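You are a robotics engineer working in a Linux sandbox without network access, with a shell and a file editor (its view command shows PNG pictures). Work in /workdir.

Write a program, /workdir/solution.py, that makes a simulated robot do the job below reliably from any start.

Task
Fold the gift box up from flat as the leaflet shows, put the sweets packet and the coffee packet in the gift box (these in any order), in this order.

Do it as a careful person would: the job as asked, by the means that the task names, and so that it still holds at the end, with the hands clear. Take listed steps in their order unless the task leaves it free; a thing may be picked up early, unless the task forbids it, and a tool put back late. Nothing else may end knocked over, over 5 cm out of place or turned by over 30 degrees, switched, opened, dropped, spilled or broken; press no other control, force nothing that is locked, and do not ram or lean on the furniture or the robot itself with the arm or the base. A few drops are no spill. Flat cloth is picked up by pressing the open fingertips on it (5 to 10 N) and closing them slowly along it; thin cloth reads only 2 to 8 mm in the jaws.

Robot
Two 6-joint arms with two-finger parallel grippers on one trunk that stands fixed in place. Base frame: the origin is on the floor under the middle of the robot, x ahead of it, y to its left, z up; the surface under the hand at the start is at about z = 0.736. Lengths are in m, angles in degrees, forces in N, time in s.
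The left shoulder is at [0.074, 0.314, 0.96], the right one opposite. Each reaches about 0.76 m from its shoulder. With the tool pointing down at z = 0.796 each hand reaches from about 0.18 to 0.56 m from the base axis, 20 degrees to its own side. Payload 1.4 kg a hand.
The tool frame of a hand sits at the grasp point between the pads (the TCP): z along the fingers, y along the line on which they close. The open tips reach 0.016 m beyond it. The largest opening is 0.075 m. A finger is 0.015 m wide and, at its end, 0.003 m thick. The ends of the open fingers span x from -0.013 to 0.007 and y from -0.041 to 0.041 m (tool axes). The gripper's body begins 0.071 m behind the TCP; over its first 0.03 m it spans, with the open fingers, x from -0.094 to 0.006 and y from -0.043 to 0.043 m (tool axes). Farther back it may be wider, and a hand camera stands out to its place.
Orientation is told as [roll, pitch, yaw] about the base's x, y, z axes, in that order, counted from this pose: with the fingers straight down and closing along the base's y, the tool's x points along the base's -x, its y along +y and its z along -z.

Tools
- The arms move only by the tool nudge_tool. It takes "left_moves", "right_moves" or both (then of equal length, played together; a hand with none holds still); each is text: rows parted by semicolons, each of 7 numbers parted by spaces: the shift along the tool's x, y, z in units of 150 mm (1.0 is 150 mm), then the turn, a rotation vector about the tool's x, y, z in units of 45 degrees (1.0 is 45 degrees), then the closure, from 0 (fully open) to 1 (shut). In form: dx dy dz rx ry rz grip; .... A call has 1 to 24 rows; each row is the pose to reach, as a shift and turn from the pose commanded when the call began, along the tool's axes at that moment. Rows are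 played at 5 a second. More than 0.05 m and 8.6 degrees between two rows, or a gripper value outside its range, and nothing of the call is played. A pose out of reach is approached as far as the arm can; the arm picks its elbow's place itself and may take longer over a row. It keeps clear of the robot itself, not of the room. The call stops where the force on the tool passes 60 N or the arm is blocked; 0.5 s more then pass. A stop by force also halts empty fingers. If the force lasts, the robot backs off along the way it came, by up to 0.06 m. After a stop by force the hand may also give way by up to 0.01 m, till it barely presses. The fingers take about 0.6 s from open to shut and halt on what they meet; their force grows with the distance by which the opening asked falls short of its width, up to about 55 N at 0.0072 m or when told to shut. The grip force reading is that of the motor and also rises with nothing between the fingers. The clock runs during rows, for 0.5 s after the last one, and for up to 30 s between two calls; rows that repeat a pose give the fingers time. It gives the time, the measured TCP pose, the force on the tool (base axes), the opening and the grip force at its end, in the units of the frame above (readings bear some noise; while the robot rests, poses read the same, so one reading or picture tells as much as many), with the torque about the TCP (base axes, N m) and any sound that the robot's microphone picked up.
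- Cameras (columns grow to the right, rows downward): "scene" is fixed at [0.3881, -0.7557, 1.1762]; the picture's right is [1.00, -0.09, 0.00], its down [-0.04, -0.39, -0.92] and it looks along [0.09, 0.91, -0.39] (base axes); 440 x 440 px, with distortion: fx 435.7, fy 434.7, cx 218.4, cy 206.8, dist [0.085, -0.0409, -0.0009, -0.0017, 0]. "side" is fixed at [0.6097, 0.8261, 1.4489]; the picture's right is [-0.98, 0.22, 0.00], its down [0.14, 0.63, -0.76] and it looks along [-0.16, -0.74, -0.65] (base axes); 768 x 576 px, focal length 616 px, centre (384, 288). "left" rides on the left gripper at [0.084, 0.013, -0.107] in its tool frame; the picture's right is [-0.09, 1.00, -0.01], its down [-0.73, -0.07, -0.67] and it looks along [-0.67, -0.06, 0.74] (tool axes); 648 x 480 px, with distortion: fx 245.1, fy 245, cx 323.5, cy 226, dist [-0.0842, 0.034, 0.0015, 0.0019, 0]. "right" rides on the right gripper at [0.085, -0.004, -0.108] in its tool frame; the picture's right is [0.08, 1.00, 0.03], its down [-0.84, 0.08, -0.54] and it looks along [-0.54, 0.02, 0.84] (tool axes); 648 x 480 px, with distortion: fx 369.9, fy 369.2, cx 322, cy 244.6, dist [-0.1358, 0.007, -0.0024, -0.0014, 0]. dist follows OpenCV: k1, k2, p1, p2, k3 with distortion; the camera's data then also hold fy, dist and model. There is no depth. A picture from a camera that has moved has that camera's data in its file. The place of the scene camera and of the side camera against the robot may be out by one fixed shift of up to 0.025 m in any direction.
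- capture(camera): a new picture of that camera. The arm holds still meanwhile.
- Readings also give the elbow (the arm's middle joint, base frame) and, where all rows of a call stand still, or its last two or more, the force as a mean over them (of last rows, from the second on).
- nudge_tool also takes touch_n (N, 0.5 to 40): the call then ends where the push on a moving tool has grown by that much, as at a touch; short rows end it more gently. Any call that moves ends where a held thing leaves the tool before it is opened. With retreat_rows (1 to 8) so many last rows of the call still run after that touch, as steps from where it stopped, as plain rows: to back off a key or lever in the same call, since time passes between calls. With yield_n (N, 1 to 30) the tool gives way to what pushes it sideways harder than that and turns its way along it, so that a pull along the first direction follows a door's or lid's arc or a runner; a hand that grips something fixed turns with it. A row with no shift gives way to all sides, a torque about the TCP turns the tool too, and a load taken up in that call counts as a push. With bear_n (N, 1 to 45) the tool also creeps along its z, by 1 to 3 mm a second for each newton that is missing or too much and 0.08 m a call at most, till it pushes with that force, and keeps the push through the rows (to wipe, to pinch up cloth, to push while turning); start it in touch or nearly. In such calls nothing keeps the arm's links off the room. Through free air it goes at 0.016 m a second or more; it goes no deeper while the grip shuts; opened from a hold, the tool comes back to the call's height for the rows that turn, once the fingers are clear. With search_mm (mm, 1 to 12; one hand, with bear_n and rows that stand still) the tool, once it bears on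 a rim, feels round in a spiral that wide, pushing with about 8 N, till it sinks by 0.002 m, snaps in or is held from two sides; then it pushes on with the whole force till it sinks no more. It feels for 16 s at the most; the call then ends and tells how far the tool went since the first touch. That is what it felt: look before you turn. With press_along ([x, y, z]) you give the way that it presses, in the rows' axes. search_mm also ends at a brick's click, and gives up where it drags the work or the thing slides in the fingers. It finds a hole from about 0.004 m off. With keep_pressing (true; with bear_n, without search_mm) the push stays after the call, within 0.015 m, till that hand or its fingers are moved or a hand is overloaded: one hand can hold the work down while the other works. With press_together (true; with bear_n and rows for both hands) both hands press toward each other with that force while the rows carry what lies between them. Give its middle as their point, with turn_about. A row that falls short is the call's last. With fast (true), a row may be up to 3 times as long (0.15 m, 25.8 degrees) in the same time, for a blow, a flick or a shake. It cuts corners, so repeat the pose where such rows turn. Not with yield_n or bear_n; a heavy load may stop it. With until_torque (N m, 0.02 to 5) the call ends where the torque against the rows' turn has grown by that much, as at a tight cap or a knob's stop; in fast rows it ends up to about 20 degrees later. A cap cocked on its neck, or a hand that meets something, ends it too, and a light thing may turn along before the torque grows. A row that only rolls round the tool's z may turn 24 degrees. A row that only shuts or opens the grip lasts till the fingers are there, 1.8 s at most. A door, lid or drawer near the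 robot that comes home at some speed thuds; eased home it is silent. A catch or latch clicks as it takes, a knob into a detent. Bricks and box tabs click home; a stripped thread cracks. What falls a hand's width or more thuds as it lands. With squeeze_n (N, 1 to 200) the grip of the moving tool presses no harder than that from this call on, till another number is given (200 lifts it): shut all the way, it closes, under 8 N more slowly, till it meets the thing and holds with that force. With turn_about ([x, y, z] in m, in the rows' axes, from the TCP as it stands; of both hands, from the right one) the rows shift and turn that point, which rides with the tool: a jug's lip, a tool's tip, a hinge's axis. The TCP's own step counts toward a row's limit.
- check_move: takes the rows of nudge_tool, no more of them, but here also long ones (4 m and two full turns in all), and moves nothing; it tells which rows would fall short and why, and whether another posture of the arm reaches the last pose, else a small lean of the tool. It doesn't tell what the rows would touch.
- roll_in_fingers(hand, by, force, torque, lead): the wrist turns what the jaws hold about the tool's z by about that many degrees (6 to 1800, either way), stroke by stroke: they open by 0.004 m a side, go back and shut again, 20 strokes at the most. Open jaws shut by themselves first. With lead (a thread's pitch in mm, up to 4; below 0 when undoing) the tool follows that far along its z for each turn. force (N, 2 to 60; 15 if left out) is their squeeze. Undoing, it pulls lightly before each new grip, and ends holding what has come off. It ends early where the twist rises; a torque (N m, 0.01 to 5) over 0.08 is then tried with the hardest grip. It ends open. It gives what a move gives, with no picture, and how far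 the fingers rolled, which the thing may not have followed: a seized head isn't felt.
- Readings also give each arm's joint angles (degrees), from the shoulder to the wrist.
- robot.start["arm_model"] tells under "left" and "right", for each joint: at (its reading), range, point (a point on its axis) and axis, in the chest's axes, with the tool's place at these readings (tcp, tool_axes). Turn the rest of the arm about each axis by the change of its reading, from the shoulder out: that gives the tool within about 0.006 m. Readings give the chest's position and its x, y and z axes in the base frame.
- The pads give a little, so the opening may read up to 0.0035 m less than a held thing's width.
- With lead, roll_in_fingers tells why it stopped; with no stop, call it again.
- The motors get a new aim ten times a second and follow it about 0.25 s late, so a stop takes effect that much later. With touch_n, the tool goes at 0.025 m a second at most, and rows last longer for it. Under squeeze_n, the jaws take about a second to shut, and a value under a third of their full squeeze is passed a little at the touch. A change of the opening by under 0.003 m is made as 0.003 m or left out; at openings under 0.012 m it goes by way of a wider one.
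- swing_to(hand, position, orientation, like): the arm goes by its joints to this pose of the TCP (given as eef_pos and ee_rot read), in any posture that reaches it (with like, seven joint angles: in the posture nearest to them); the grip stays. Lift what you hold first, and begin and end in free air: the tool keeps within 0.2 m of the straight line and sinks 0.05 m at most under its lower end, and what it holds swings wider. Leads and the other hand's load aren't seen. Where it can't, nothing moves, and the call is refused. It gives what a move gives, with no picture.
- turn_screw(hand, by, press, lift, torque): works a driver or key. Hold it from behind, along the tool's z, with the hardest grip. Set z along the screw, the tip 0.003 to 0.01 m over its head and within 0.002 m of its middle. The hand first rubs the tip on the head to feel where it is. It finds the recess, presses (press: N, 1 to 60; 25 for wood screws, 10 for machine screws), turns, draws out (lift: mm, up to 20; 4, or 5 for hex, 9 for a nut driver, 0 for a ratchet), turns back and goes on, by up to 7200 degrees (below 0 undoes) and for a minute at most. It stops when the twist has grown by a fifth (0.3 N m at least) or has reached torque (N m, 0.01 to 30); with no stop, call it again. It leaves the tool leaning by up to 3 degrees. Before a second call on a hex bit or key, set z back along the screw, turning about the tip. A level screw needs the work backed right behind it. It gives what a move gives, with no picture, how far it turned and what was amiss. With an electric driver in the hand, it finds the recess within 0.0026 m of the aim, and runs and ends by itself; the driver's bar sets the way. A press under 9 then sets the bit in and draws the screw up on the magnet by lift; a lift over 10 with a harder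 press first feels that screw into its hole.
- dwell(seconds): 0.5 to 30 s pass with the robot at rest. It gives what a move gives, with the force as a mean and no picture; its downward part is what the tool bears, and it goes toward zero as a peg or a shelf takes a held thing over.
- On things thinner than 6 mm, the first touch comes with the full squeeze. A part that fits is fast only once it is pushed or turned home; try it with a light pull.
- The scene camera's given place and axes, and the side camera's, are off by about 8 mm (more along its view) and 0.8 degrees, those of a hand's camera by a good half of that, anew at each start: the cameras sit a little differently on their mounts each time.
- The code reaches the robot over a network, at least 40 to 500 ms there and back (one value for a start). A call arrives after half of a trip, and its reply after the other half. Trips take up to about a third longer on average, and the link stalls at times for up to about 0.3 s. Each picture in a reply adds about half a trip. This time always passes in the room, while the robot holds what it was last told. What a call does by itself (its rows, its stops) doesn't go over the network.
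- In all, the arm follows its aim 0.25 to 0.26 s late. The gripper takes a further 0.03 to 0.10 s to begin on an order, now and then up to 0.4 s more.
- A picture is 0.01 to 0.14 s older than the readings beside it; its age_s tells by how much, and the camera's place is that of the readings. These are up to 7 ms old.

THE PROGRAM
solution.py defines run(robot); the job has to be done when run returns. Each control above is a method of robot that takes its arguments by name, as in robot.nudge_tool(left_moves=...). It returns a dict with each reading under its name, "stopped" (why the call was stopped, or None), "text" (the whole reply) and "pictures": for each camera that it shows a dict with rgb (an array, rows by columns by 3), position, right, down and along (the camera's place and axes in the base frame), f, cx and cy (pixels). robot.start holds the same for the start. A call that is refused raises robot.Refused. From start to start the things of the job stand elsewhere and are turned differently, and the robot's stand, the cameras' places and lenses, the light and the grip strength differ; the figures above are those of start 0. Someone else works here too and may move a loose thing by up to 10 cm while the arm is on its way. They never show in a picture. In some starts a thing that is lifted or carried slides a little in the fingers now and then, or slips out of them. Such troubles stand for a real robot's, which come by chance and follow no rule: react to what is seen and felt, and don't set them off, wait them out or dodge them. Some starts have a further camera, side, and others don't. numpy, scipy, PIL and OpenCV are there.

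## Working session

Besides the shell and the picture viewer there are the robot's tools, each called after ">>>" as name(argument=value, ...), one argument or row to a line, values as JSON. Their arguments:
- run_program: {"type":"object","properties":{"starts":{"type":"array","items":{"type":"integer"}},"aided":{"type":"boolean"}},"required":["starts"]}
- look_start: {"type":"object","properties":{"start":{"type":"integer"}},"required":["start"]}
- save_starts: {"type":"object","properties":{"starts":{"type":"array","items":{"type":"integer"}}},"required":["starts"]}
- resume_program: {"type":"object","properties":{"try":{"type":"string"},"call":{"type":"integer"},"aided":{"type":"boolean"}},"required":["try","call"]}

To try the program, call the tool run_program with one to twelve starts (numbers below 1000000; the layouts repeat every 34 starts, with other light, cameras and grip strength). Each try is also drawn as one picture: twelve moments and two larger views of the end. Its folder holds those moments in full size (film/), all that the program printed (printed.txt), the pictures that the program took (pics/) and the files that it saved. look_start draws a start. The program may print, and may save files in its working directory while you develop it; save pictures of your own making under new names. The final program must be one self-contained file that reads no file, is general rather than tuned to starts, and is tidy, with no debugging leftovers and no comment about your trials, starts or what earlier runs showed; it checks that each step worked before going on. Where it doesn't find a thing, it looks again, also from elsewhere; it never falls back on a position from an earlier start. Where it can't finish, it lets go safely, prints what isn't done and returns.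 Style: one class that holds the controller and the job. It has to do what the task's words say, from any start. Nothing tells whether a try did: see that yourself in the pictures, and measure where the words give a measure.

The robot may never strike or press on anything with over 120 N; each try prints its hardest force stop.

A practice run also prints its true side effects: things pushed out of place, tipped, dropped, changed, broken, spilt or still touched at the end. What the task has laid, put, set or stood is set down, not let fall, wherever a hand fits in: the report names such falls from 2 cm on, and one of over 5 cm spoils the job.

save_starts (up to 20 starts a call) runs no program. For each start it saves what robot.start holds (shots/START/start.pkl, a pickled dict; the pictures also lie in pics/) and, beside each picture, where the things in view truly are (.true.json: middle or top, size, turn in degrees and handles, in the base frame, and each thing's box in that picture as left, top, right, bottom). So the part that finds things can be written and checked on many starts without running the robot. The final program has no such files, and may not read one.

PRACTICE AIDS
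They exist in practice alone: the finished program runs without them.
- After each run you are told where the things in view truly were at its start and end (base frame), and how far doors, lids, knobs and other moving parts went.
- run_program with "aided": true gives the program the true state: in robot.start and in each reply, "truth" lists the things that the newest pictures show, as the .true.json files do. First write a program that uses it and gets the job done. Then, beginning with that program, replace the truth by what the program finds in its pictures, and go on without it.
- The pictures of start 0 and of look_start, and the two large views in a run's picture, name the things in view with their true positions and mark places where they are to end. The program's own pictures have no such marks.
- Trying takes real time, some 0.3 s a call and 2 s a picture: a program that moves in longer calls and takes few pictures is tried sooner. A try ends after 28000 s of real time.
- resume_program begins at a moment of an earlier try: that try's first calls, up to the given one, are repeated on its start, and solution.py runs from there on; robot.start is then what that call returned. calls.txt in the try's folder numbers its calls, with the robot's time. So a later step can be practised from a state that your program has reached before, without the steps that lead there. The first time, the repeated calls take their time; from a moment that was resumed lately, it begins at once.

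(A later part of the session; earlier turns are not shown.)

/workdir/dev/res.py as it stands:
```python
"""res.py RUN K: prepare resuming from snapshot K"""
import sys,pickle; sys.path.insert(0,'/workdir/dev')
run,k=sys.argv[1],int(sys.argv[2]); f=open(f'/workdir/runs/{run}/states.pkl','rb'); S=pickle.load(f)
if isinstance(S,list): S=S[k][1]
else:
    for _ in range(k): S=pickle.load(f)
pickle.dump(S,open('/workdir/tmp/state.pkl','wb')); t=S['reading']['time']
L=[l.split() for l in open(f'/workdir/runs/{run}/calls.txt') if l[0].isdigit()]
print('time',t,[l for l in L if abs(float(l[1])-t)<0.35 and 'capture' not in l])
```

>>> run_program(
  starts=[24,0,5,19],
  aided=true,
)

```text
start 24: the program ran to its end; ended at 1199 s after 632 calls; force stops 0; side effects: none; picture: runs/048_start24/film.png
truly, at the start (base frame, m): gift box middle [0.415, -0.119, 0.746], turned -1.0 degrees; sweets packet middle [0.52, 0.222, 0.76], turned 110.0 degrees; gift box inside top [0.415, -0.115, 0.747], turned -1.0 degrees; coffee packet middle [0.377, -0.386, 0.762], turned -15.0 degrees; gift box left front ear middle [0.278, -0.21, 0.746], turned to 0.0 degrees (shut 90.0, open 0.0); gift box front wall middle [0.413, -0.215, 0.746], turned to 0.0 degrees (shut 90.0, open 0.0); gift box left outer wall middle [0.278, -0.116, 0.746], turned to 0.0 degrees (shut 90.0, open 0.0); gift box left wall top middle [0.245, -0.115, 0.746], turned to 0.0 degrees (shut 90.0, open 0.0); gift box left inner wall middle [0.214, -0.114, 0.746], turned to 0.0 degrees (shut 90.0, open 0.0); gift box left back ear middle [0.283, -0.022, 0.746], turned to 0.0 degrees (shut 90.0, open 0.0); gift box right front ear middle [0.548, -0.217, 0.746], turned to 0.0 degrees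 (shut 90.0, open 0.0); gift box back wall middle [0.418, -0.024, 0.746], turned to 0.0 degrees (shut 90.0, open 0.0); gift box right outer wall middle [0.553, -0.123, 0.746], turned to 0.0 degrees (shut 90.0, open 0.0); gift box right wall top middle [0.585, -0.123, 0.746], turned to 0.0 degrees (shut 90.0, open 0.0); gift box right back ear middle [0.552, -0.028, 0.746], turned to 0.0 degrees (shut 90.0, open 0.0); gift box right inner wall middle [0.617, -0.124, 0.746], turned to 0.0 degrees (shut 90.0, open 0.0)
truly, at the end (base frame, m): gift box middle [0.391, -0.001, 0.745], turned 90.0 degrees; sweets packet middle [0.385, 0.045, 0.763], turned 179.0 degrees; gift box inside top [0.387, -0.001, 0.747], turned 90.0 degrees; coffee packet middle [0.39, -0.048, 0.765], turned 0.0 degrees; gift box left wall top middle [0.392, -0.106, 0.804], turned to 81.2 degrees (shut 90.0, open 0.0); gift box right wall top middle [0.391, 0.105, 0.804], turned to 82.7 degrees (shut 90.0, open 0.0); gift box left outer wall middle [0.392, -0.109, 0.775], turned to 89.6 degrees (shut 90.0, open 0.0); gift box left inner wall middle [0.392, -0.102, 0.776], turned to 98.0 degrees (shut 90.0, open 0.0); gift box left front ear middle [0.429, -0.106, 0.774], turned to 89.6 degrees (shut 90.0, open 0.0); gift box right outer wall middle [0.391, 0.108, 0.775], turned to 89.6 degrees (shut 90.0, open 0.0); gift box left back ear middle [0.355, -0.106, 0.774], turned to 89.6 degrees (shut 90.0, open 0.0); gift box right inner wall middle [0.391, 0.101, 0.776], turned to 96.6 degrees (shut 90.0, open 0.0); gift box right back ear middle [0.354, 0.104, 0.774], turned to 89.6 degrees (shut 90.0, open 0.0); gift box right front ear middle [0.428, 0.105, 0.774], turned to 89.6 degrees (shut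 90.0, open 0.0); gift box front wall middle [0.458, 0.0, 0.775], turned to 89.2 degrees (shut 90.0, open 0.0); gift box back wall middle [0.324, -0.001, 0.775], turned to 89.4 degrees (shut 90.0, open 0.0)
truly, parts that move: gift box left front ear turns from 90 (shut) to 0 (open) degrees: 0 at the start, 0 to 157.9 on the way, 89.6 at the end; gift box front wall turns from 90 (shut) to 0 (open) degrees: 0 at the start, 0 to 89.8 on the way, 89.2 at the end; gift box left outer wall turns from 90 (shut) to 0 (open) degrees: 0 at the start, -0.1 to 90.4 on the way, 89.6 at the end; gift box left wall top turns from 90 (shut) to 0 (open) degrees: 0 at the start, 0 to 98.4 on the way, 81.2 at the end; gift box left inner wall turns from 90 (shut) to 0 (open) degrees: 0 at the start, 0 to 102.5 on the way, 98 at the end; gift box left back ear turns from 90 (shut) to 0 (open) degrees: 0 at the start, -18.3 to 150.5 on the way, 89.6 at the end; gift box right front ear turns from 90 (shut) to 0 (open) degrees: 0 at the start, 0 to 153.5 on the way, 89.6 at the end; gift box back wall turns from 90 (shut) to 0 (open) degrees: 0 at the start, 0 to 144.8 on the way, 89.4 at the end

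start 0: the program ran to its end; ended at 1097 s after 634 calls; force stops 0; side effects: none; picture: runs/048_start0/film.png
truly, at the start (base frame, m): gift box middle [0.516, 0.12, 0.737], turned 108.0 degrees; sweets packet middle [0.522, 0.42, 0.752], turned -14.0 degrees; gift box inside top [0.512, 0.119, 0.739], turned 108.0 degrees; coffee packet middle [0.474, -0.263, 0.752], turned -168.0 degrees; gift box left back ear middle [0.468, -0.038, 0.737], turned to 0.0 degrees (shut 90.0, open 0.0); gift box back wall middle [0.425, 0.09, 0.737], turned to 0.0 degrees (shut 90.0, open 0.0); gift box left outer wall middle [0.559, -0.011, 0.737], turned to 0.0 degrees (shut 90.0, open 0.0); gift box left wall top middle [0.569, -0.042, 0.737], turned to 0.0 degrees (shut 90.0, open 0.0); gift box left inner wall middle [0.579, -0.072, 0.737], turned to 0.0 degrees (shut 90.0, open 0.0); gift box right inner wall middle [0.453, 0.311, 0.737], turned to 0.0 degrees (shut 90.0, open 0.0); gift box right back ear middle [0.384, 0.218, 0.737], turned to 0.0 degrees (shut 90.0, open 0.0); gift box right wall top middle [0.463, 0.281, 0.737], turned to 0.0 degrees (shut 90.0, open 0.0); gift box left front ear middle [0.648, 0.021, 0.737], turned to 0.0 degrees (shut 90.0, open 0.0); gift box right outer wall middle [0.473, 0.25, 0.737], turned to 0.0 degrees (shut 90.0, open 0.0); gift box front wall middle [0.607, 0.15, 0.737], turned to 0.0 degrees (shut 90.0, open 0.0)
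truly, at the end (base frame, m): gift box middle [0.434, -0.061, 0.737], turned 89.0 degrees; sweets packet middle [0.523, 0.447, 0.752], turned 0.0 degrees; gift box inside top [0.43, -0.061, 0.739], turned 89.0 degrees; coffee packet middle [0.522, -0.466, 0.752], turned 179.0 degrees; gift box left wall top middle [0.431, -0.166, 0.796], turned to 80.4 degrees (shut 90.0, open 0.0); gift box left front ear middle [0.469, -0.167, 0.767], turned to 89.6 degrees (shut 90.0, open 0.0); gift box left inner wall middle [0.431, -0.163, 0.768], turned to 98.8 degrees (shut 90.0, open 0.0); gift box left outer wall middle [0.431, -0.17, 0.767], turned to 89.6 degrees (shut 90.0, open 0.0); gift box left back ear middle [0.393, -0.165, 0.766], turned to 89.6 degrees (shut 90.0, open 0.0); gift box front wall middle [0.502, -0.063, 0.767], turned to 86.7 degrees (shut 90.0, open 0.0); gift box right inner wall middle [0.437, 0.105, 0.791], turned to 1.5 degrees (shut 90.0, open 0.0); gift box right wall top middle [0.437, 0.103, 0.759], turned to 66.1 degrees (shut 90.0, open 0.0); gift box back wall middle [0.366, -0.06, 0.767], turned to 88.1 degrees (shut 90.0, open 0.0); gift box right outer wall middle [0.437, 0.075, 0.747], turned to 18.3 degrees (shut 90.0, open 0.0); gift box right front ear middle [0.474, 0.043, 0.767], turned to 89.3 degrees (shut 90.0, open 0.0); gift box right back ear middle [0.398, 0.048, 0.766], turned to 83.6 degrees (shut 90.0, open 0.0)
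truly, parts that move: gift box left back ear turns from 90 (shut) to 0 (open) degrees: 0 at the start, -6.7 to 150 on the way, 89.6 at the end; gift box back wall turns from 90 (shut) to 0 (open) degrees: 0 at the start, 0 to 140.3 on the way, 88.1 at the end; gift box left outer wall turns from 90 (shut) to 0 (open) degrees: 0 at the start, -0.1 to 90.8 on the way, 89.6 at the end; gift box left wall top turns from 90 (shut) to 0 (open) degrees: 0 at the start, 0 to 91.6 on the way, 80.4 at the end; gift box left inner wall turns from 90 (shut) to 0 (open) degrees: 0 at the start, 0 to 110.3 on the way, 98.8 at the end; gift box right inner wall turns from 90 (shut) to 0 (open) degrees: 0 at the start, -1.6 to 14.5 on the way, 1.5 at the end; gift box right back ear turns from 90 (shut) to 0 (open) degrees: 0 at the start, -6.7 to 145.6 on the way, 83.6 at the end; gift box right wall top turns from 90 (shut) to 0 (open) degrees: 0 at the start, -2.3 to 112.9 on the way, 66.1 at the end

start 5: the program ran to its end; ended at 974 s after 547 calls; force stops 0; side effects: none; picture: runs/048_start5/film.png
truly, at the start (base frame, m): gift box middle [0.516, -0.186, 0.737], turned 104.0 degrees; sweets packet middle [0.505, 0.144, 0.75], turned -60.0 degrees; gift box inside top [0.512, -0.187, 0.739], turned 104.0 degrees; coffee packet middle [0.339, -0.445, 0.754], turned -178.0 degrees; gift box back wall middle [0.423, -0.209, 0.737], turned to 0.0 degrees (shut 90.0, open 0.0); gift box left back ear middle [0.457, -0.339, 0.737], turned to 0.0 degrees (shut 90.0, open 0.0); gift box right back ear middle [0.392, -0.078, 0.737], turned to 0.0 degrees (shut 90.0, open 0.0); gift box left outer wall middle [0.55, -0.319, 0.737], turned to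 0.0 degrees (shut 90.0, open 0.0); gift box left wall top middle [0.557, -0.35, 0.737], turned to 0.0 degrees (shut 90.0, open 0.0); gift box right outer wall middle [0.482, -0.052, 0.737], turned to 0.0 degrees (shut 90.0, open 0.0); gift box left inner wall middle [0.565, -0.381, 0.737], turned to 0.0 degrees (shut 90.0, open 0.0); gift box right wall top middle [0.474, -0.021, 0.737], turned to 0.0 degrees (shut 90.0, open 0.0); gift box right inner wall middle [0.467, 0.01, 0.737], turned to 0.0 degrees (shut 90.0, open 0.0); gift box front wall middle [0.609, -0.162, 0.737], turned to 0.0 degrees (shut 90.0, open 0.0); gift box left front ear middle [0.64, -0.293, 0.737], turned to 0.0 degrees (shut 90.0, open 0.0); gift box right front ear middle [0.574, -0.032, 0.737], turned to 0.0 degrees (shut 90.0, open 0.0)
truly, at the end (base frame, m): gift box middle [0.435, -0.061, 0.737], turned 90.0 degrees; sweets packet middle [0.511, 0.428, 0.75], turned -1.0 degrees; gift box inside top [0.431, -0.061, 0.739], turned 90.0 degrees; coffee packet middle [0.339, -0.445, 0.754], turned -178.0 degrees; gift box left front ear middle [0.474, -0.166, 0.767], turned to 89.6 degrees (shut 90.0, open 0.0); gift box left wall top middle [0.435, -0.166, 0.796], turned to 80.6 degrees (shut 90.0, open 0.0); gift box left inner wall middle [0.435, -0.162, 0.768], turned to 98.6 degrees (shut 90.0, open 0.0); gift box left outer wall middle [0.435, -0.169, 0.767], turned to 89.6 degrees (shut 90.0, open 0.0); gift box left back ear middle [0.398, -0.166, 0.766], turned to 89.6 degrees (shut 90.0, open 0.0); gift box front wall middle [0.503, -0.061, 0.767], turned to 86.1 degrees (shut 90.0, open 0.0); gift box back wall middle [0.368, -0.061, 0.767], turned to 89.2 degrees (shut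 90.0, open 0.0); gift box right wall top middle [0.434, 0.102, 0.741], turned to 155.2 degrees (shut 90.0, open 0.0); gift box right outer wall middle [0.434, 0.077, 0.739], turned to 2.3 degrees (shut 90.0, open 0.0); gift box right inner wall middle [0.434, 0.071, 0.744], turned to 20.3 degrees (shut 90.0, open 0.0); gift box right front ear middle [0.475, 0.033, 0.767], turned to 111.8 degrees (shut 90.0, open 0.0); gift box right back ear middle [0.395, 0.033, 0.766], turned to 112.5 degrees (shut 90.0, open 0.0)
truly, parts that move: gift box back wall turns from 90 (shut) to 0 (open) degrees: 0 at the start, 0 to 144.9 on the way, 89.2 at the end; gift box left back ear turns from 90 (shut) to 0 (open) degrees: 0 at the start, -18.6 to 147.5 on the way, 89.6 at the end; gift box right back ear turns from 90 (shut) to 0 (open) degrees: 0 at the start, -18.6 to 145.9 on the way, 112.5 at the end; gift box left outer wall turns from 90 (shut) to 0 (open) degrees: 0 at the start, 0 to 90.8 on the way, 89.6 at the end; gift box left wall top turns from 90 (shut) to 0 (open) degrees: 0 at the start, 0 to 98.1 on the way, 80.6 at the end; gift box right outer wall turns from 90 (shut) to 0 (open) degrees: 0 at the start, -4.4 to 90.5 on the way, 2.3 at the end; gift box left inner wall turns from 90 (shut) to 0 (open) degrees: 0 at the start, 0 to 101.9 on the way, 98.6 at the end; gift box right wall top turns from 90 (shut) to 0 (open) degrees: 0 at the start, -1.6 to 155.8 on the way, 155.2 at the end

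start 19: the program ran to its end; ended at 493 s after 312 calls; force stops 0; side effects: none; picture: runs/048_start19/film.png
truly, at the start (base frame, m): gift box middle [0.496, -0.136, 0.738], turned 57.0 degrees; sweets packet middle [0.616, 0.179, 0.751], turned -137.0 degrees; gift box inside top [0.493, -0.133, 0.74], turned 57.0 degrees; coffee packet middle [0.678, -0.342, 0.753], turned 69.0 degrees; gift box left back ear middle [0.344, -0.196, 0.738], turned to 0.0 degrees (shut 90.0, open 0.0); gift box left inner wall middle [0.385, -0.304, 0.738], turned to 0.0 degrees (shut 90.0, open 0.0); gift box left wall top middle [0.403, -0.278, 0.738], turned to 0.0 degrees (shut 90.0, open 0.0); gift box left outer wall middle [0.421, -0.25, 0.738], turned to 0.0 degrees (shut 90.0, open 0.0); gift box left front ear middle [0.501, -0.3, 0.738], turned to 0.0 degrees (shut 90.0, open 0.0); gift box back wall middle [0.417, -0.083, 0.738], turned to 0.0 degrees (shut 90.0, open 0.0); gift box front wall middle [0.576, -0.188, 0.738], turned to 0.0 degrees (shut 90.0, open 0.0); gift box right back ear middle [0.492, 0.029, 0.738], turned to 0.0 degrees (shut 90.0, open 0.0)
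truly, at the end (base frame, m): gift box middle [0.462, -0.104, 0.738], turned 47.0 degrees; sweets packet middle [0.49, 0.378, 0.751], turned 179.0 degrees; gift box inside top [0.459, -0.101, 0.74], turned 47.0 degrees; coffee packet middle [0.483, -0.379, 0.753], turned 0.0 degrees; gift box left front ear middle [0.44, -0.267, 0.738], turned to 0.0 degrees (shut 90.0, open 0.0); gift box right back ear middle [0.484, 0.059, 0.738], turned to 0.0 degrees (shut 90.0, open 0.0); gift box left outer wall middle [0.369, -0.205, 0.738], turned to 0.1 degrees (shut 90.0, open 0.0); gift box left wall top middle [0.347, -0.229, 0.738], turned to -0.0 degrees (shut 90.0, open 0.0); gift box left inner wall middle [0.325, -0.252, 0.738], turned to -0.0 degrees (shut 90.0, open 0.0); gift box front wall middle [0.532, -0.168, 0.738], turned to 0.0 degrees (shut 90.0, open 0.0); gift box right wall top middle [0.577, 0.021, 0.738], turned to 0.0 degrees (shut 90.0, open 0.0); gift box right inner wall middle [0.599, 0.045, 0.738], turned to -0.0 degrees (shut 90.0, open 0.0); gift box right outer wall middle [0.555, -0.002, 0.738], turned to 0.2 degrees (shut 90.0, open 0.0); gift box back wall middle [0.392, -0.039, 0.738], turned to 0.0 degrees (shut 90.0, open 0.0); gift box left back ear middle [0.301, -0.139, 0.738], turned to 0.0 degrees (shut 90.0, open 0.0); gift box right front ear middle [0.623, -0.068, 0.738], turned to 0.0 degrees (shut 90.0, open 0.0)
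truly, parts that move: gift box left back ear turns from 90 (shut) to 0 (open) degrees: 0 at the start, 0 to 0 on the way, 0 at the end; gift box left inner wall turns from 90 (shut) to 0 (open) degrees: 0 at the start, 0 to 0 on the way, -0 at the end; gift box left wall top turns from 90 (shut) to 0 (open) degrees: 0 at the start, 0 to 0 on the way, -0 at the end; gift box left outer wall turns from 90 (shut) to 0 (open) degrees: 0 at the start, 0 to 0.2 on the way, 0.1 at the end; gift box left front ear turns from 90 (shut) to 0 (open) degrees: 0 at the start, 0 to 0 on the way, 0 at the end; gift box back wall turns from 90 (shut) to 0 (open) degrees: 0 at the start, 0 to 0.7 on the way, 0 at the end; gift box front wall turns from 90 (shut) to 0 (open) degrees: 0 at the start, 0 to 0 on the way, 0 at the end; gift box right back ear turns from 90 (shut) to 0 (open) degrees: 0 at the start, 0 to 0 on the way, 0 at the end
```

```bash
cd /workdir && python3 dev/sum.py 048
```

```text
0: edge 395 puttsa:0 puttca:3 raislw:6 8 12 {the wall has slipped out of the jaws} 17 24 28 creanw:35 foldfle:38 foldnle:40 foldnre:43 foldfre:46 lockre:49 63 <heard: click, click> lockle:75 90 104 115 129 144 GAVE UP locking the left end did not succeed time 1097 real 1684 cpu 56 qmin 0.44
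19: edge 348 puttsa:0 puttca:3 raislw:7 {the finger has missed the wall's edge} 10 {the finger has missed the wall's edge} 13 17 {the finger has missed the wall's edge} 20 24 {the finger has missed the wall's edge} 27 {the finger has missed the wall's edge} 30 {the finger has missed the wall's edge} 33 37 {the finger has missed the wall's edge} 40 44 48 {the finger has missed the wall's edge} 51 GAVE UP raising the long walls did not succeed time 493 real 475 cpu 27 qmin 0.90
24: edge 198 puttsa:0 raislw:3 7 14 16 {the finger has missed the wall's edge} 19 {the finger has missed the wall's edge} 22 26 creanw:33 foldfle:36 foldnle:38 foldnre:41 foldfre:44 lockre:47 <heard: click, click> lockle:60 75 89 103 117 131 <heard: click, click> packs:146 {the sweets packet is not in the jaws} 148 packc:151 DONE time 1197 real 1868 cpu 64 qmin 0.26
5: edge 370 puttsa:0 raislw:3 5 8 12 19 <right (row 1: the arm can't take that pose from this posture; short by 0.0 m and 4.0 degre> {a move fell short} 23 creanw:30 foldfle:33 foldnle:35 foldnre:38 foldfre:41 lockre:44 58 <heard: click, click> lockle:64 79 93 107 121 131 GAVE UP locking the left end did not succeed time 974 real 1492 cpu 39 qmin 0.45
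```

```bash
cd /workdir && python3 dev/sum.py 048 24 47 102 | grep -v "gap\(9\|12\|10.9\|14\)" | cut -c1-170; python3 dev/sum.py 048 24 131 160 | grep -v "gap\(9\|12\|14\)" | cut -c1-170
```

```text
== 47 locking the right end
look40 q0.95 [388,42,0] W[81,87] L[87,87] R[85,90] err[3,-4,-1] z-3
  48[lift] m[-2,7,0] tilt13 W[82,75] L[86,88] R[87,91|1,0,0] |r [22,-254,13] lag[-2,-1,-1] F[0,-2,2] w0
  49[set] m[-7,10,1] W[82,87] R[87,91|10,6,5] |r [17,-208,22] lag[3,3,6] F[5,-4,-4] w0
  50[upright] m[-7,10,1] R[88,91|79,1,1] |r [18,-107,42] lag[2,-2,0] F[6,-3,-3] w0
  51[rolled] m[-7,10,1] W[85,87] R[89,91|88,93,30] |r [22,-66,43] lag[-2,-7,-5] F[0,2,6] w44
  52[deep] m[-7,10,1] W[86,87] R[90,90|89,98,50] |r [23,-104,21] lag[-3,-10,-9] F[3,4,11] w35
  53[gap10.3] m[-7,10,1] W[84,86] R[90,90|90,72,101] |r [23,-99,20] lag[-3,-14,-8] F[3,5,12] w14
  54[gap13.5] m[-7,9,1] W[84,87] R[90,90|89,74,98] |r [22,-101,19] lag[-2,-12,-7] F[-1,2,9] w15
   !! heard: click, click
look41 q0.95 [383,50,2] W[86,85] L[86,86] R[82,89|88,57,25] err[4,-4,-1] z-3 TRUE W[88,87] L[86,88] R[90,90|90,81,98]
  59[press] m[0,0,0] W[88,87] |r [-3,-105,58] lag[3,1,4] F[0,0,24] w50
look42 q0.95 [383,50,1] W[87,85] L[86,86] R[80,89|88,56,24] err[4,-4,-1] z-3 TRUE W[88,87] L[86,88] R[90,90|90,81,98]
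== 60 locking the left end
look43 q0.46 [405,29,4] W[87,81] L[86,86] R[80,90|87,56,22] err[11,28,1] z-24 TRUE W[88,87] L[86,88] R[90,90|90,81,98]
look44 q0.61 [404,35,3] W[90,72] L[1,94] R[44,54|54,54,31] err[10,34,0] z-24 TRUE W[88,87] L[86,88] R[90,90|90,81,98]
look45 q0.73 [397,-5,3] W[87,86] L[0,88] R[45,56|56,57,33] err[3,-5,-1] z-3 TRUE W[88,87] L[86,88|1,0,0] R[90,90|90,81,98]
  61[pinched] m[7,2,0] W[88,88] |r [72,-56,36] lag[-4,-5,-2] F[10,4,1] w2
look46 q0.86 [396,-47,0] W[87,88] L[1,89] R[46,56|59,74,23] err[3,-5,-1] z-2 TRUE W[88,89] L[86,88] R[90,90|90,81,98]
  62[lift] m[-4,-2,0] tilt1 W[88,89] |l [30,236,49] lag[-11,19,-37] F[1,1,2] w0
  63[set] m[-14,-8,0] tilt3 L[86,88|1,0,0] |l [37,198,59] lag[-17,7,-31] F[6,2,-4] w0
  64[upright] m[-14,-8,-1] tilt3 |l [40,94,89] lag[-20,14,-47] F[7,0,-3] w0
  65[rolled] m[-13,-8,0] tilt3 |l [49,83,83] lag[-28,-10,-45] F[0,0,2] w43
  66[deep] m[-13,-8,-1] tilt3 |l [46,112,56] lag[-27,2,-45] F[1,0,2] w34
  67[gap10.3] m[-12,-8,-1] tilt3 |l [38,106,46] lag[-19,7,-34] F[4,-3,2] w10
  68[gap13.5] m[-12,-8,-1] tilt3 |l [38,107,45] lag[-18,5,-33] F[4,-4,2] w14
look47 q0.86 [385,-48,0] W[89,86] L[1,92|5,-3,-5] R[47,58|64,77,19] err[3,2,-1] z-2 TRUE W[88,89] L[86,88|1,0,0] R[90,90|90,81,98]
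== 75 locking the left end
  76[lift] m[10,5,0] tilt1 |l [30,244,40] lag[-10,11,-28] F[0,2,3] w0
  77[set] m[2,-3,-1] tilt3 L[86,88|16,8,7] |l [34,205,45] lag[-14,0,-17] F[7,4,-5] w0
  78[upright] m[2,-3,-1] tilt2 L[89,89|87,4,3] |l [44,101,76] lag[-24,7,-34] F[6,2,-3] w0
  79[rolled] m[2,-3,-1] tilt2 W[88,88] L[86,89|46,1,1] |l [50,90,73] lag[-29,-17,-36] F[-2,2,2] w44
  80[deep] m[2,-3,-1] tilt2 |l [47,119,50] lag[-27,-5,-39] F[1,0,3] w35
  81[gap10.3] m[3,-3,-1] tilt2 L[86,85|43,1,1] |l [43,107,42] lag[-23,6,-30] F[4,-3,3] w10
  82[gap13.5] m[3,-3,-1] tilt2 L[86,87|43,1,1] |l [43,109,41] lag[-23,4,-30] F[1,0,2] w13
look48 q0.83 [389,-52,-1] W[88,86] L[1,93|42,3,1] R[51,63|72,77,14] err[3,1,-1] z-2 TRUE W[88,88] L[86,89|40,1,1] R[90,90|90,81,98]
== 89 locking the left end
  90[lift] m[5,6,0] L[86,89|40,1,1] |l [29,249,35] lag[-9,7,-23] F[0,1,3] w0
  91[set] m[-8,0,1] tilt2 |l [31,205,39] lag[-11,0,-11] F[6,2,-4] w0
  92[upright] m[-8,0,1] tilt2 L[90,90|90,1,1] |l [40,104,65] lag[-20,5,-23] F[6,3,-3] w0
  93[rolled] m[-8,0,1] tilt1 W[88,87] L[88,89|71,2,2] |l [48,98,66] lag[-28,-24,-29] F[-2,2,2] w43
  94[deep] m[-7,0,1] tilt1 L[88,89|77,3,2] |l [47,125,47] lag[-27,-11,-35] F[-3,1,4] w35
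  95[gap10.3] m[-7,0,1] W[88,86] L[89,89|86,0,0] |l [43,112,46] lag[-23,2,-34] F[6,-4,10] w11
  96[gap13.5] m[-7,0,1] L[89,89|83,2,1] |l [43,114,46] lag[-23,0,-34] F[3,-2,9] w14
look49 q0.82 [382,-55,0] W[87,86] L[1,92|51,0,3] R[54,67|77,76,13] err[3,-2,-1] z-2 TRUE W[88,86] L[86,89|50,1,1] R[90,90|90,81,98]
== 131 locking the left end
  132[lift] m[23,19,-1] tilt6 W[88,86] L[86,84|40,55,-12] R[90,90|90,81,98] |l [3,285,2] lag[18,-30,10] F[-1,10,15] w0
  133[set] m[-1,-1,-1] |l [7,219,2] lag[13,-14,26] F[5,3,-3] w0
  134[upright] m[0,-1,-1] L[86,85|53,55,-12] |l [20,116,11] lag[0,-7,31] F[1,1,-4] w0
  135[rolled] m[1,-2,-1] W[88,87] L[89,104|80,93,12] |l [23,89,58] lag[-3,-16,-22] F[-1,-1,20] w46
  136[deep] m[1,-2,0] W[88,89] L[89,110|86,91,13] |l [23,120,54] lag[-2,-6,-42] F[-1,0,29] w35
  137[gap10.3] m[2,-1,0] W[88,87] L[90,90|90,70,108] |l [28,111,14] lag[-8,2,-2] F[-1,-3,5] w10
  138[gap13.5] m[2,-1,0] |l [27,114,14] lag[-7,-1,-2] F[0,-2,3] w14
  141[gap10.9] m[3,1,-1] L[90,90|90,70,109] |l [29,113,13] lag[-9,0,-1] F[1,-3,5] w11
   !! heard: click, click
look52 q0.78 [385,-53,1] W[89,88] L[1,89|84,39,45] R[59,74|81,72,13] err[4,-4,-1] z-2 TRUE W[89,90] L[90,90|90,82,97] R[90,90|90,81,98]
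  145[press] m[1,-3,0] L[90,90|90,83,97] |l [-18,154,11] lag[18,-50,51] F[0,1,13] w50
look53 q0.82 [386,-56,1] W[89,87] L[1,84|84,61,104] R[61,76|83,71,14] err[4,-4,-1] z-2 TRUE W[89,89] L[90,90|90,83,97] R[90,90|90,81,98]
look54 q0.26 [394,-8,-3] W[94,90] L[1,84|82,66,104] R[61,76|82,70,13] err[4,-7,-4] z-25 TRUE W[89,89] L[90,90|90,83,97] R[90,90|90,81,98]
look55 q0.46 [393,-12,-2] W[79,92] L[1,84|79,-2,54] R[42,41|59,53,50] err[3,-11,-3] z-25 TRUE W[89,89] L[90,90|90,83,97] R[90,90|90,81,98]
look56 q0.73 [396,-5,-2] W[86,88] L[1,82|82,-10,62] R[44,60|77,49,44] err[5,-4,-2] z-2 TRUE W[89,89] L[90,90|90,83,97] R[90,90|90,81,98]
== 146 packing the sweets
under57 sweets [387,364,0] 0.82 err[5,-6,-1]
  147[gripped] m[0,0,0] W[89,89] |l [19,378,30] lag[-38,-8,-21] F[-4,-2,22] w1
PRINT Setback with packing the sweets: the sweets packet is not in the jaws
look58 q0.80 [395,-5,-1] W[88,88] L[1,82|91,13,48] R[46,77|87,46,41] err[4,-4,-1] z-1 TRUE W[89,89] L[90,90|90,83,97] R[90,90|90,81,98]
find60 sweets [438,386,6] [0.4, 0.25] err[9,-6,7]
find62 coffee [376,-391,-16] [0.04, 0.52] err[-1,-5,-1]
== 148 packing the sweets
under63 sweets [437,387,0] 0.86 err[8,-5,1]
  149[gripped] m[0,0,0] |l [37,394,10] lag[-3,-2,-1] F[1,-1,3] w52
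  150[set down] m[0,0,0] |l [-1,46,14] lag[1,-1,-6] F[-1,-1,7] w52
under64 sweets [407,38,-1] 0.7 err[22,-7,0]
== 151 packing the coffee
under65 coffee [377,-394,-16] 0.81 err[0,-8,-1]
  152[gripped] m[0,0,0] |r [-8,-389,11] lag[-3,-1,-2] F[1,0,5] w48
  153[set down] m[0,0,0] |r [2,-45,14] lag[-2,0,-6] F[0,1,4] w48
under66 coffee [400,-47,-1] 0.61 err[10,1,-1]
look67 q0.83 [395,-5,-1] W[88,88] L[1,82|90,39,29] R[49,80|89,46,37] err[4,-4,-1] z-1 TRUE W[89,89] L[90,90|90,83,97] R[90,90|90,81,98]
DONE
time 1197 real 1868 cpu 64
```

```bash
cd /workdir && python3 dev/sum.py 048 24 3 25 | cut -c1-150; grep "^edge" runs/048_start{24,19}/log.txt; python3 dev/sum.py 048 19 0 30 | grep -v "^find\|PRINT\|^==" | cut -c1-150
```

```text
== 3 raising the long walls
  4[near 174 True] m[0,0,0] W[0,0] |r [107,5,0] lag[0,1,0] F[-8,0,-2] w75
  5[sq] m[0,2,0] |r [-96,-47,0] lag[2,-3,2] F[0,0,22] w65
  6[roll] m[0,2,0] W[33,0] |r [-60,-44,2] lag[-1,1,2] F[2,3,19] w62
look13 q0.88 [416,-124,-92] W[14,0] err[2,-5,-1] z-2
== 7 raising the long walls
  8[near -28 False] m[0,0,0] W[14,0] |r [106,4,-2] lag[0,1,2] F[1,0,-3] w75
  9[down] m[0,0,0] |r [-99,-58,9] lag[-3,-11,-1] F[4,8,1] w62
  10[sq] m[1,-4,0] W[20,0] |r [-107,-56,13] lag[-4,-3,-7] F[-1,-2,5] w28
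  11[up] m[-3,-9,0] W[74,0] |r [-74,-59,48] lag[-1,-1,-1] F[2,6,0] w3
  12[114] m[-3,-9,0] W[112,0] |r [-43,-59,47] lag[-1,5,-3] F[2,0,9] w2
  13[drawn] m[14,-6,-1] W[86,0] |r [-60,-53,52] lag[-9,-7,-4] F[-5,-3,1] w2
look14 q0.94 [405,-6,0] W[61,0] err[2,-5,-1] z-2
== 14 raising the long walls
  15[dragged] m[-3,-19,0] W[62,0] |r [-3,-26,6] lag[-12,-28,-3] F[4,7,6] w0
look15 q0.96 [402,-26,0] W[61,0] err[2,-5,-1] z-3
== 16 raising the long walls
  17[far 113 False] m[0,0,0] |r [-4,-122,-4] lag[-1,3,3] F[0,-1,-4] w75
  18[sq] m[1,-1,0] |r [92,-51,-3] lag[1,6,4] F[1,1,22] w59
PRINT Setback with raising the long walls: the finger has missed the wall's edge
look16 q0.97 [402,-26,0] W[61,0] err[3,-5,-1] z-3
find18 sweets [390,364,3] [0.48, 0.27] err[8,-6,2]
find20 coffee [377,-391,-16] [0.04, 0.49] err[0,-5,-1]
== 19 raising the long walls
  20[far 112 False] m[0,0,0] |r [4,-112,3] lag[-2,1,-3] F[7,0,2] w75
  21[sq] m[3,0,1] |r [93,-47,-3] lag[0,2,4] F[-2,-2,22] w60
PRINT Setback with raising the long walls: the finger has missed the wall's edge
look21 q0.95 [404,-26,0] W[61,0] err[4,-5,-1] z-3
find23 sweets [390,364,3] [0.49, 0.27] err[8,-6,2]
find25 coffee [377,-391,-16] [0.04, 0.49] err[0,-5,-1]
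== 22 raising the long walls
  23[far 114 False] m[0,0,0] |r [2,-113,2] lag[-1,2,-3] F[7,1,1] w75
  24[sq] m[4,-1,1] W[61,0] |r [93,-46,-3] lag[0,1,5] F[1,2,22] w60
  25[roll] m[4,-1,1] W[61,31] |r [60,-43,1] lag[5,-2,3] F[3,1,20] w58
look26 q0.95 [405,-27,0] W[61,10] err[3,-5,-1] z-3
runs/048_start24/log.txt:edge 198 offsets [ 0.6 -0.1  0.5 -2.4  0.6  3. ] [-0.4  0.1 -0.   0.6  0.7 -0.3] [-1,0,-7] [1,0,0]
runs/048_start19/log.txt:edge 348 offsets [-0.3  0.2  0.2  1.8  1.2  3.3] [ 0.2 -0.2  0.1  0.4  0.3  0.9] [7,-4,0] [1,-3,-5]
under10 sweets [608,185,45] 0.83 err[-8,6,2]
  1[gripped] m[0,0,0] W[0,0] |l [-77,333,15] lag[-4,-1,-6] F[6,-3,4] w51
  2[set down] m[0,0,0] |l [-291,424,14] lag[-6,-2,-9] F[-2,2,9] w51
under11 sweets [482,381,-3] 0.86 err[-8,3,-2]
  4[dragged] m[-12,13,-5] |r [155,-137,23] lag[-11,2,-9] F[6,0,-4] w0
under14 coffee [512,-322,42] 0.75 err[0,-2,-4]
  5[gripped] m[-12,13,-5] |r [121,-147,10] lag[-2,1,-1] F[8,-2,1] w44
  6[set down] m[-21,19,-10] |r [124,-209,9] lag[-4,-1,-4] F[-2,0,6] w44
under15 coffee [481,-379,-3] 0.78 err[-2,0,-3]
look16 q0.92 [472,-116,-43] W[0,0] err[-3,1,0] z-0
  8[near 68 False] m[0,0,0] |r [81,-83,2] lag[-4,2,-2] F[-9,0,-2] w75
  9[sq] m[-2,1,0] |r [-98,-47,0] lag[4,-2,2] F[-5,-3,21] w59
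look17 q0.91 [472,-116,-43] W[0,0] err[-2,0,0] z-0
  11[near 69 False] m[0,0,0] |r [77,-82,3] lag[0,3,-3] F[-8,2,-2] w75
  12[sq] m[-2,1,0] |r [-99,-49,0] lag[6,-1,2] F[-5,-1,19] w58
look22 q0.91 [471,-115,-43] W[0,0] err[-3,1,0] z-0
  14[near 71 False] m[0,0,0] |r [77,-83,2] lag[1,2,-2] F[-7,3,-2] w75
  15[sq] m[-2,1,0] |r [-95,-49,0] lag[3,2,2] F[-4,0,19] w64
  16[roll] m[-2,2,0] |r [-55,-49,-3] lag[-1,7,6] F[-4,0,19] w44
look27 q0.91 [468,-113,-43] W[0,0] err[-4,1,0] z-0
  18[near 80 False] m[0,0,0] |r [79,-83,2] lag[1,3,-2] F[-9,2,-3] w75
  19[sq] m[-2,1,0] |r [-98,-48,0] lag[5,-1,2] F[-2,0,21] w58
look28 q0.91 [469,-113,-43] W[0,0] err[-3,1,0] z-0
  21[near 79 False] m[0,0,0] |r [79,-84,2] lag[0,5,-2] F[-8,1,-3] w75
  22[sq] m[-2,1,0] |r [-97,-47,0] lag[4,0,2] F[-2,-1,20] w61
  23[roll] m[-2,1,0] |r [-61,-48,-2] lag[-1,5,5] F[-4,-1,19] w46
look33 q0.91 [467,-111,-43] W[0,0] err[-3,2,0] z-0
  25[near 85 False] m[0,0,0] |r [81,-80,1] lag[-2,2,-1] F[-8,1,-3] w75
  26[sq] m[-2,2,0] |r [-98,-49,0] lag[6,0,2] F[-6,-2,19] w59
look34 q0.90 [467,-111,-43] W[0,0] err[-2,1,0] z-1
  28[near 85 False] m[0,0,0] |r [77,-80,4] lag[1,-1,-4] F[-9,1,-2] w75
  29[sq] m[-1,2,0] |r [-98,-49,0] lag[6,0,1] F[-2,0,21] w60
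look39 q0.91 [466,-110,-43] W[0,0] err[-3,1,0] z-1
```

```bash
cd /workdir && python3 dev/sum.py 048 5 3 32 | grep -v "^find\|^==" | cut -c1-150;  python3 dev/sum.py 048 0 6 37 | grep -v "^find\|^==" | cut -c1-150
```

```text
  4[dragged] m[-30,29,0] W[0,0] |r [-25,46,6] lag[-34,18,-3] F[8,-2,7] w0
look13 q0.92 [475,-149,14] W[0,0] err[-7,3,0] z-1
  6[dragged] m[-1,1,0] |r [-3,9,6] lag[-30,16,-3] F[9,-1,7] w0
look14 q0.93 [471,-145,14] W[0,0] err[-7,3,0] z-1
  7[dragged] m[-21,4,-9] |r [16,-186,3] lag[-30,-7,-3] F[10,1,2] w0
look15 q0.94 [442,-139,1] W[0,0] err[-7,3,0] z-1
  9[far 114 False] m[0,0,0] |r [16,-88,-4] lag[4,-1,5] F[0,1,-4] w75
  10[sq] m[1,0,0] |r [93,-42,-2] lag[1,-3,3] F[-2,1,22] w63
  11[roll] m[1,0,0] W[0,33] |r [56,-40,0] lag[7,-5,4] F[0,1,22] w61
look16 q0.96 [434,-138,0] W[0,11] err[-7,3,0] z-1
  13[far -99 False] m[0,0,0] W[0,12] |r [3,-93,-3] lag[3,2,4] F[9,0,1] w75
  14[down] m[0,0,0] |r [100,-58,8] lag[-10,-2,-1] F[14,1,1] w60
  15[sq] m[1,-1,0] W[0,16] |r [108,-61,12] lag[-3,1,-6] F[2,0,7] w27
  16[up] m[-36,-2,0] tilt3 W[3,40] |r [68,-59,44] lag[5,-1,6] F[13,0,0] w9
  17[114] m[-16,-1,-1] W[1,109] |r [34,-60,50] lag[12,0,-3] F[-1,-1,11] w2
  18[drawn] m[-15,-5,-1] W[0,84] |r [57,-62,52] lag[11,2,-2] F[-13,-3,2] w2
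look17 q0.96 [458,-130,-1] W[0,58] err[-7,2,0] z-1
  20[near 243 False] m[0,0,0] W[0,59] |r [5,-101,-6] lag[3,0,6] F[10,0,2] w75
  21[sq] m[-2,0,0] |r [-95,-44,1] lag[1,-1,0] F[-3,-1,21] w65
  22[roll] m[-2,0,0] W[36,59] |r [-62,-46,1] lag[1,1,1] F[-4,-1,20] w62
   !! right hand out of reach, approached as far as the arm can: row 1 (row 1: the arm can't take that pose from this posture; short by 0.0 m and 4.0 
PRINT Setback with raising the long walls: a move fell short
look18 q0.96 [457,-130,-1] W[15,58] err[-7,3,0] z-1
  24[near 35 False] m[0,0,0] W[15,59] |r [-1,-99,0] lag[2,-1,0] F[-8,3,-2] w75
  25[down] m[0,0,0] |r [-97,-60,7] lag[10,0,1] F[-8,-1,4] w62
  26[sq] m[7,0,0] W[21,59] |r [-98,-58,14] lag[-5,-2,-7] F[-2,-1,5] w28
  27[up] m[10,1,0] tilt2 W[77,59] |r [-66,-59,51] lag[-7,-1,-5] F[-7,0,3] w2
  28[114] m[8,1,0] W[112,59] |r [-44,-61,44] lag[-4,1,-1] F[-7,0,5] w2
  29[drawn] m[8,-2,0] W[86,58] |r [-62,-58,52] lag[-6,-2,-5] F[-5,-6,0] w2
look23 q0.93 [452,-1,1] W[61,57] err[-5,4,0] z-1
  31[pinched] m[-1,1,1] tilt1 W[62,86] L[0,0|1,0,0] |r [66,-56,32] lag[2,-4,2] F[12,4,2] w2
look24 q0.91 [444,0,0] W[61,86] err[-7,4,0] z-1
  32[over] m[0,0,0] W[145,87] L[-19,0] R[-19,0] |l [-34,50,29] lag[6,0,-13] F[-9,4,12] w0
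look25 q0.89 [444,0,0] W[81,86] err[-7,4,0] z-1 TRUE W[83,87] L[-5,0] R[-5,0]
  7[dragged] m[-45,18,0] W[0,0] |l [-40,31,5] lag[-18,7,-2] F[7,-2,8] w0
look15 q0.93 [468,145,19] W[0,0] err[-1,6,1] z1
  9[far 137 False] m[0,0,0] |l [28,81,0] lag[0,-1,0] F[-9,-1,-2] w75
  10[sq] m[2,1,0] |l [94,45,-2] lag[0,0,4] F[-4,2,24] w60
  11[roll] m[0,1,-1] W[0,30] |l [59,42,0] lag[5,5,4] F[3,1,20] w58
look16 q0.93 [464,145,18] W[0,12] err[0,7,1] z1
  13[far -68 False] m[0,0,0] W[0,12] |l [34,77,0] lag[-4,1,0] F[9,1,1] w75
  14[down] m[0,0,0] |l [98,57,9] lag[-10,0,-1] F[13,0,0] w61
  15[sq] m[1,2,-1] W[0,14] |l [109,58,11] lag[-5,0,-5] F[-5,-1,4] w29
  16[up] m[-36,-5,-1] tilt6 W[2,26] |l [70,61,44] lag[3,0,5] F[8,0,-1] w13
PRINT Setback with raising the long walls: the wall has slipped out of the jaws
look17 q0.92 [421,137,19] W[1,13] err[-1,6,1] z1
  18[far -109 False] m[0,0,0] W[1,12] |l [67,76,0] lag[0,0,0] F[8,1,1] w75
  19[down] m[0,0,0] |l [96,58,8] lag[-8,-1,-1] F[10,2,1] w61
  20[sq] m[-1,1,-1] W[1,16] |l [106,57,10] lag[-2,2,-4] F[-6,0,5] w30
  21[up] m[-32,-5,0] tilt7 W[1,34] |l [71,61,47] lag[3,0,2] F[8,0,0] w11
  22[114] m[-3,3,0] W[1,113] L[0,0|1,0,0] |l [45,58,48] lag[1,2,-4] F[2,-1,5] w2
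  23[drawn] m[3,-1,0] W[0,88] |l [70,59,52] lag[-2,1,-3] F[-10,-1,0] w2
look22 q0.96 [476,150,2] W[1,61] err[-1,7,1] z1
  25[near 276 False] m[0,0,0] W[0,62] |l [-5,84,-4] lag[0,-3,4] F[8,0,0] w75
  26[sq] m[-1,-1,0] |l [-95,44,-1] lag[1,1,2] F[-6,1,21] w64
  27[roll] m[-5,-2,0] W[12,62] |l [-62,44,-4] lag[0,0,6] F[0,-2,17] w44
look23 q0.96 [458,156,3] W[12,61] err[-1,6,1] z1
  29[near 172 False] m[0,0,0] |l [18,76,2] lag[-1,-3,-1] F[-10,-2,-3] w75
  30[down] m[3,-1,0] |l [-89,60,9] lag[0,0,-2] F[-6,0,3] w60
  31[sq] m[12,-1,1] W[16,62] |l [-96,58,12] lag[-9,1,-6] F[4,1,-2] w27
  32[up] m[45,-5,0] tilt10 W[30,61] |l [-59,57,56] lag[-14,3,-6] F[-6,-1,3] w10
  33[114] m[22,-4,-1] W[109,61] |l [-31,60,49] lag[-16,-1,-3] F[-5,-1,6] w2
  34[drawn] m[11,-1,1] W[86,61] |l [-60,57,55] lag[-8,3,-5] F[-6,5,1] w2
look24 q0.97 [466,-1,-1] W[58,59] err[1,7,1] z0
  36[pinched] m[-8,2,-1] W[60,86] R[0,0|1,0,0] |r [62,-53,40] lag[6,-7,-6] F[10,3,3] w2
look25 q0.93 [453,4,0] W[58,86] err[1,6,1] z1
  37[over] m[0,0,0] W[140,88] L[-7,0] R[-7,0] |l [-36,48,32] lag[8,2,-16] F[-9,3,12] w0
look26 q0.90 [453,4,0] W[79,86] err[1,6,1] z1
```

```bash
cd /workdir && grep -B1 "out of reach" runs/048_start5/log.txt | cut -c1-260; python3 dev/res.py 048_start5 22;  n=$(python3 dev/res.py 048_start5 22 | grep -o "\[\['[0-9]*" | tr -dc 0-9); sed -n "$((n-2)),$((n+4))p" runs/048_start5/calls.txt;  n=$(python3 dev/res.py 048_start5 11 | grep -o "\[\['[0-9]*" | tr -dc 0-9); sed -n "$((n-1)),$((n+2))p" runs/048_start5/calls.txt; grep -h -o "out of reach.*" runs/*/log.txt runs/*/printed.txt | grep -c "rows"
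```

```text
  22[roll] 224s m[-2,0,0] W[36,59] |r [-62,-46,1] lag[1,1,1] F[-4,-1,20] w62
   !! right hand out of reach, approached as far as the arm can: row 1 (row 1: the arm can't take that pose from this posture; short by 0.0 m and 4.0 degrees)
time 223.5 [['136', '223.5', 's', 'nudge_tool']]
134 217.1 s nudge_tool
135 222.5 s nudge_tool
136 223.5 s nudge_tool
137 224.9 s nudge_tool
138 226.3 s nudge_tool
139 228.7 s nudge_tool
140 229.6 s nudge_tool
105 164.8 s nudge_tool
106 165.8 s nudge_tool
107 167.2 s nudge_tool
108 168.4 s nudge_tool
0
```

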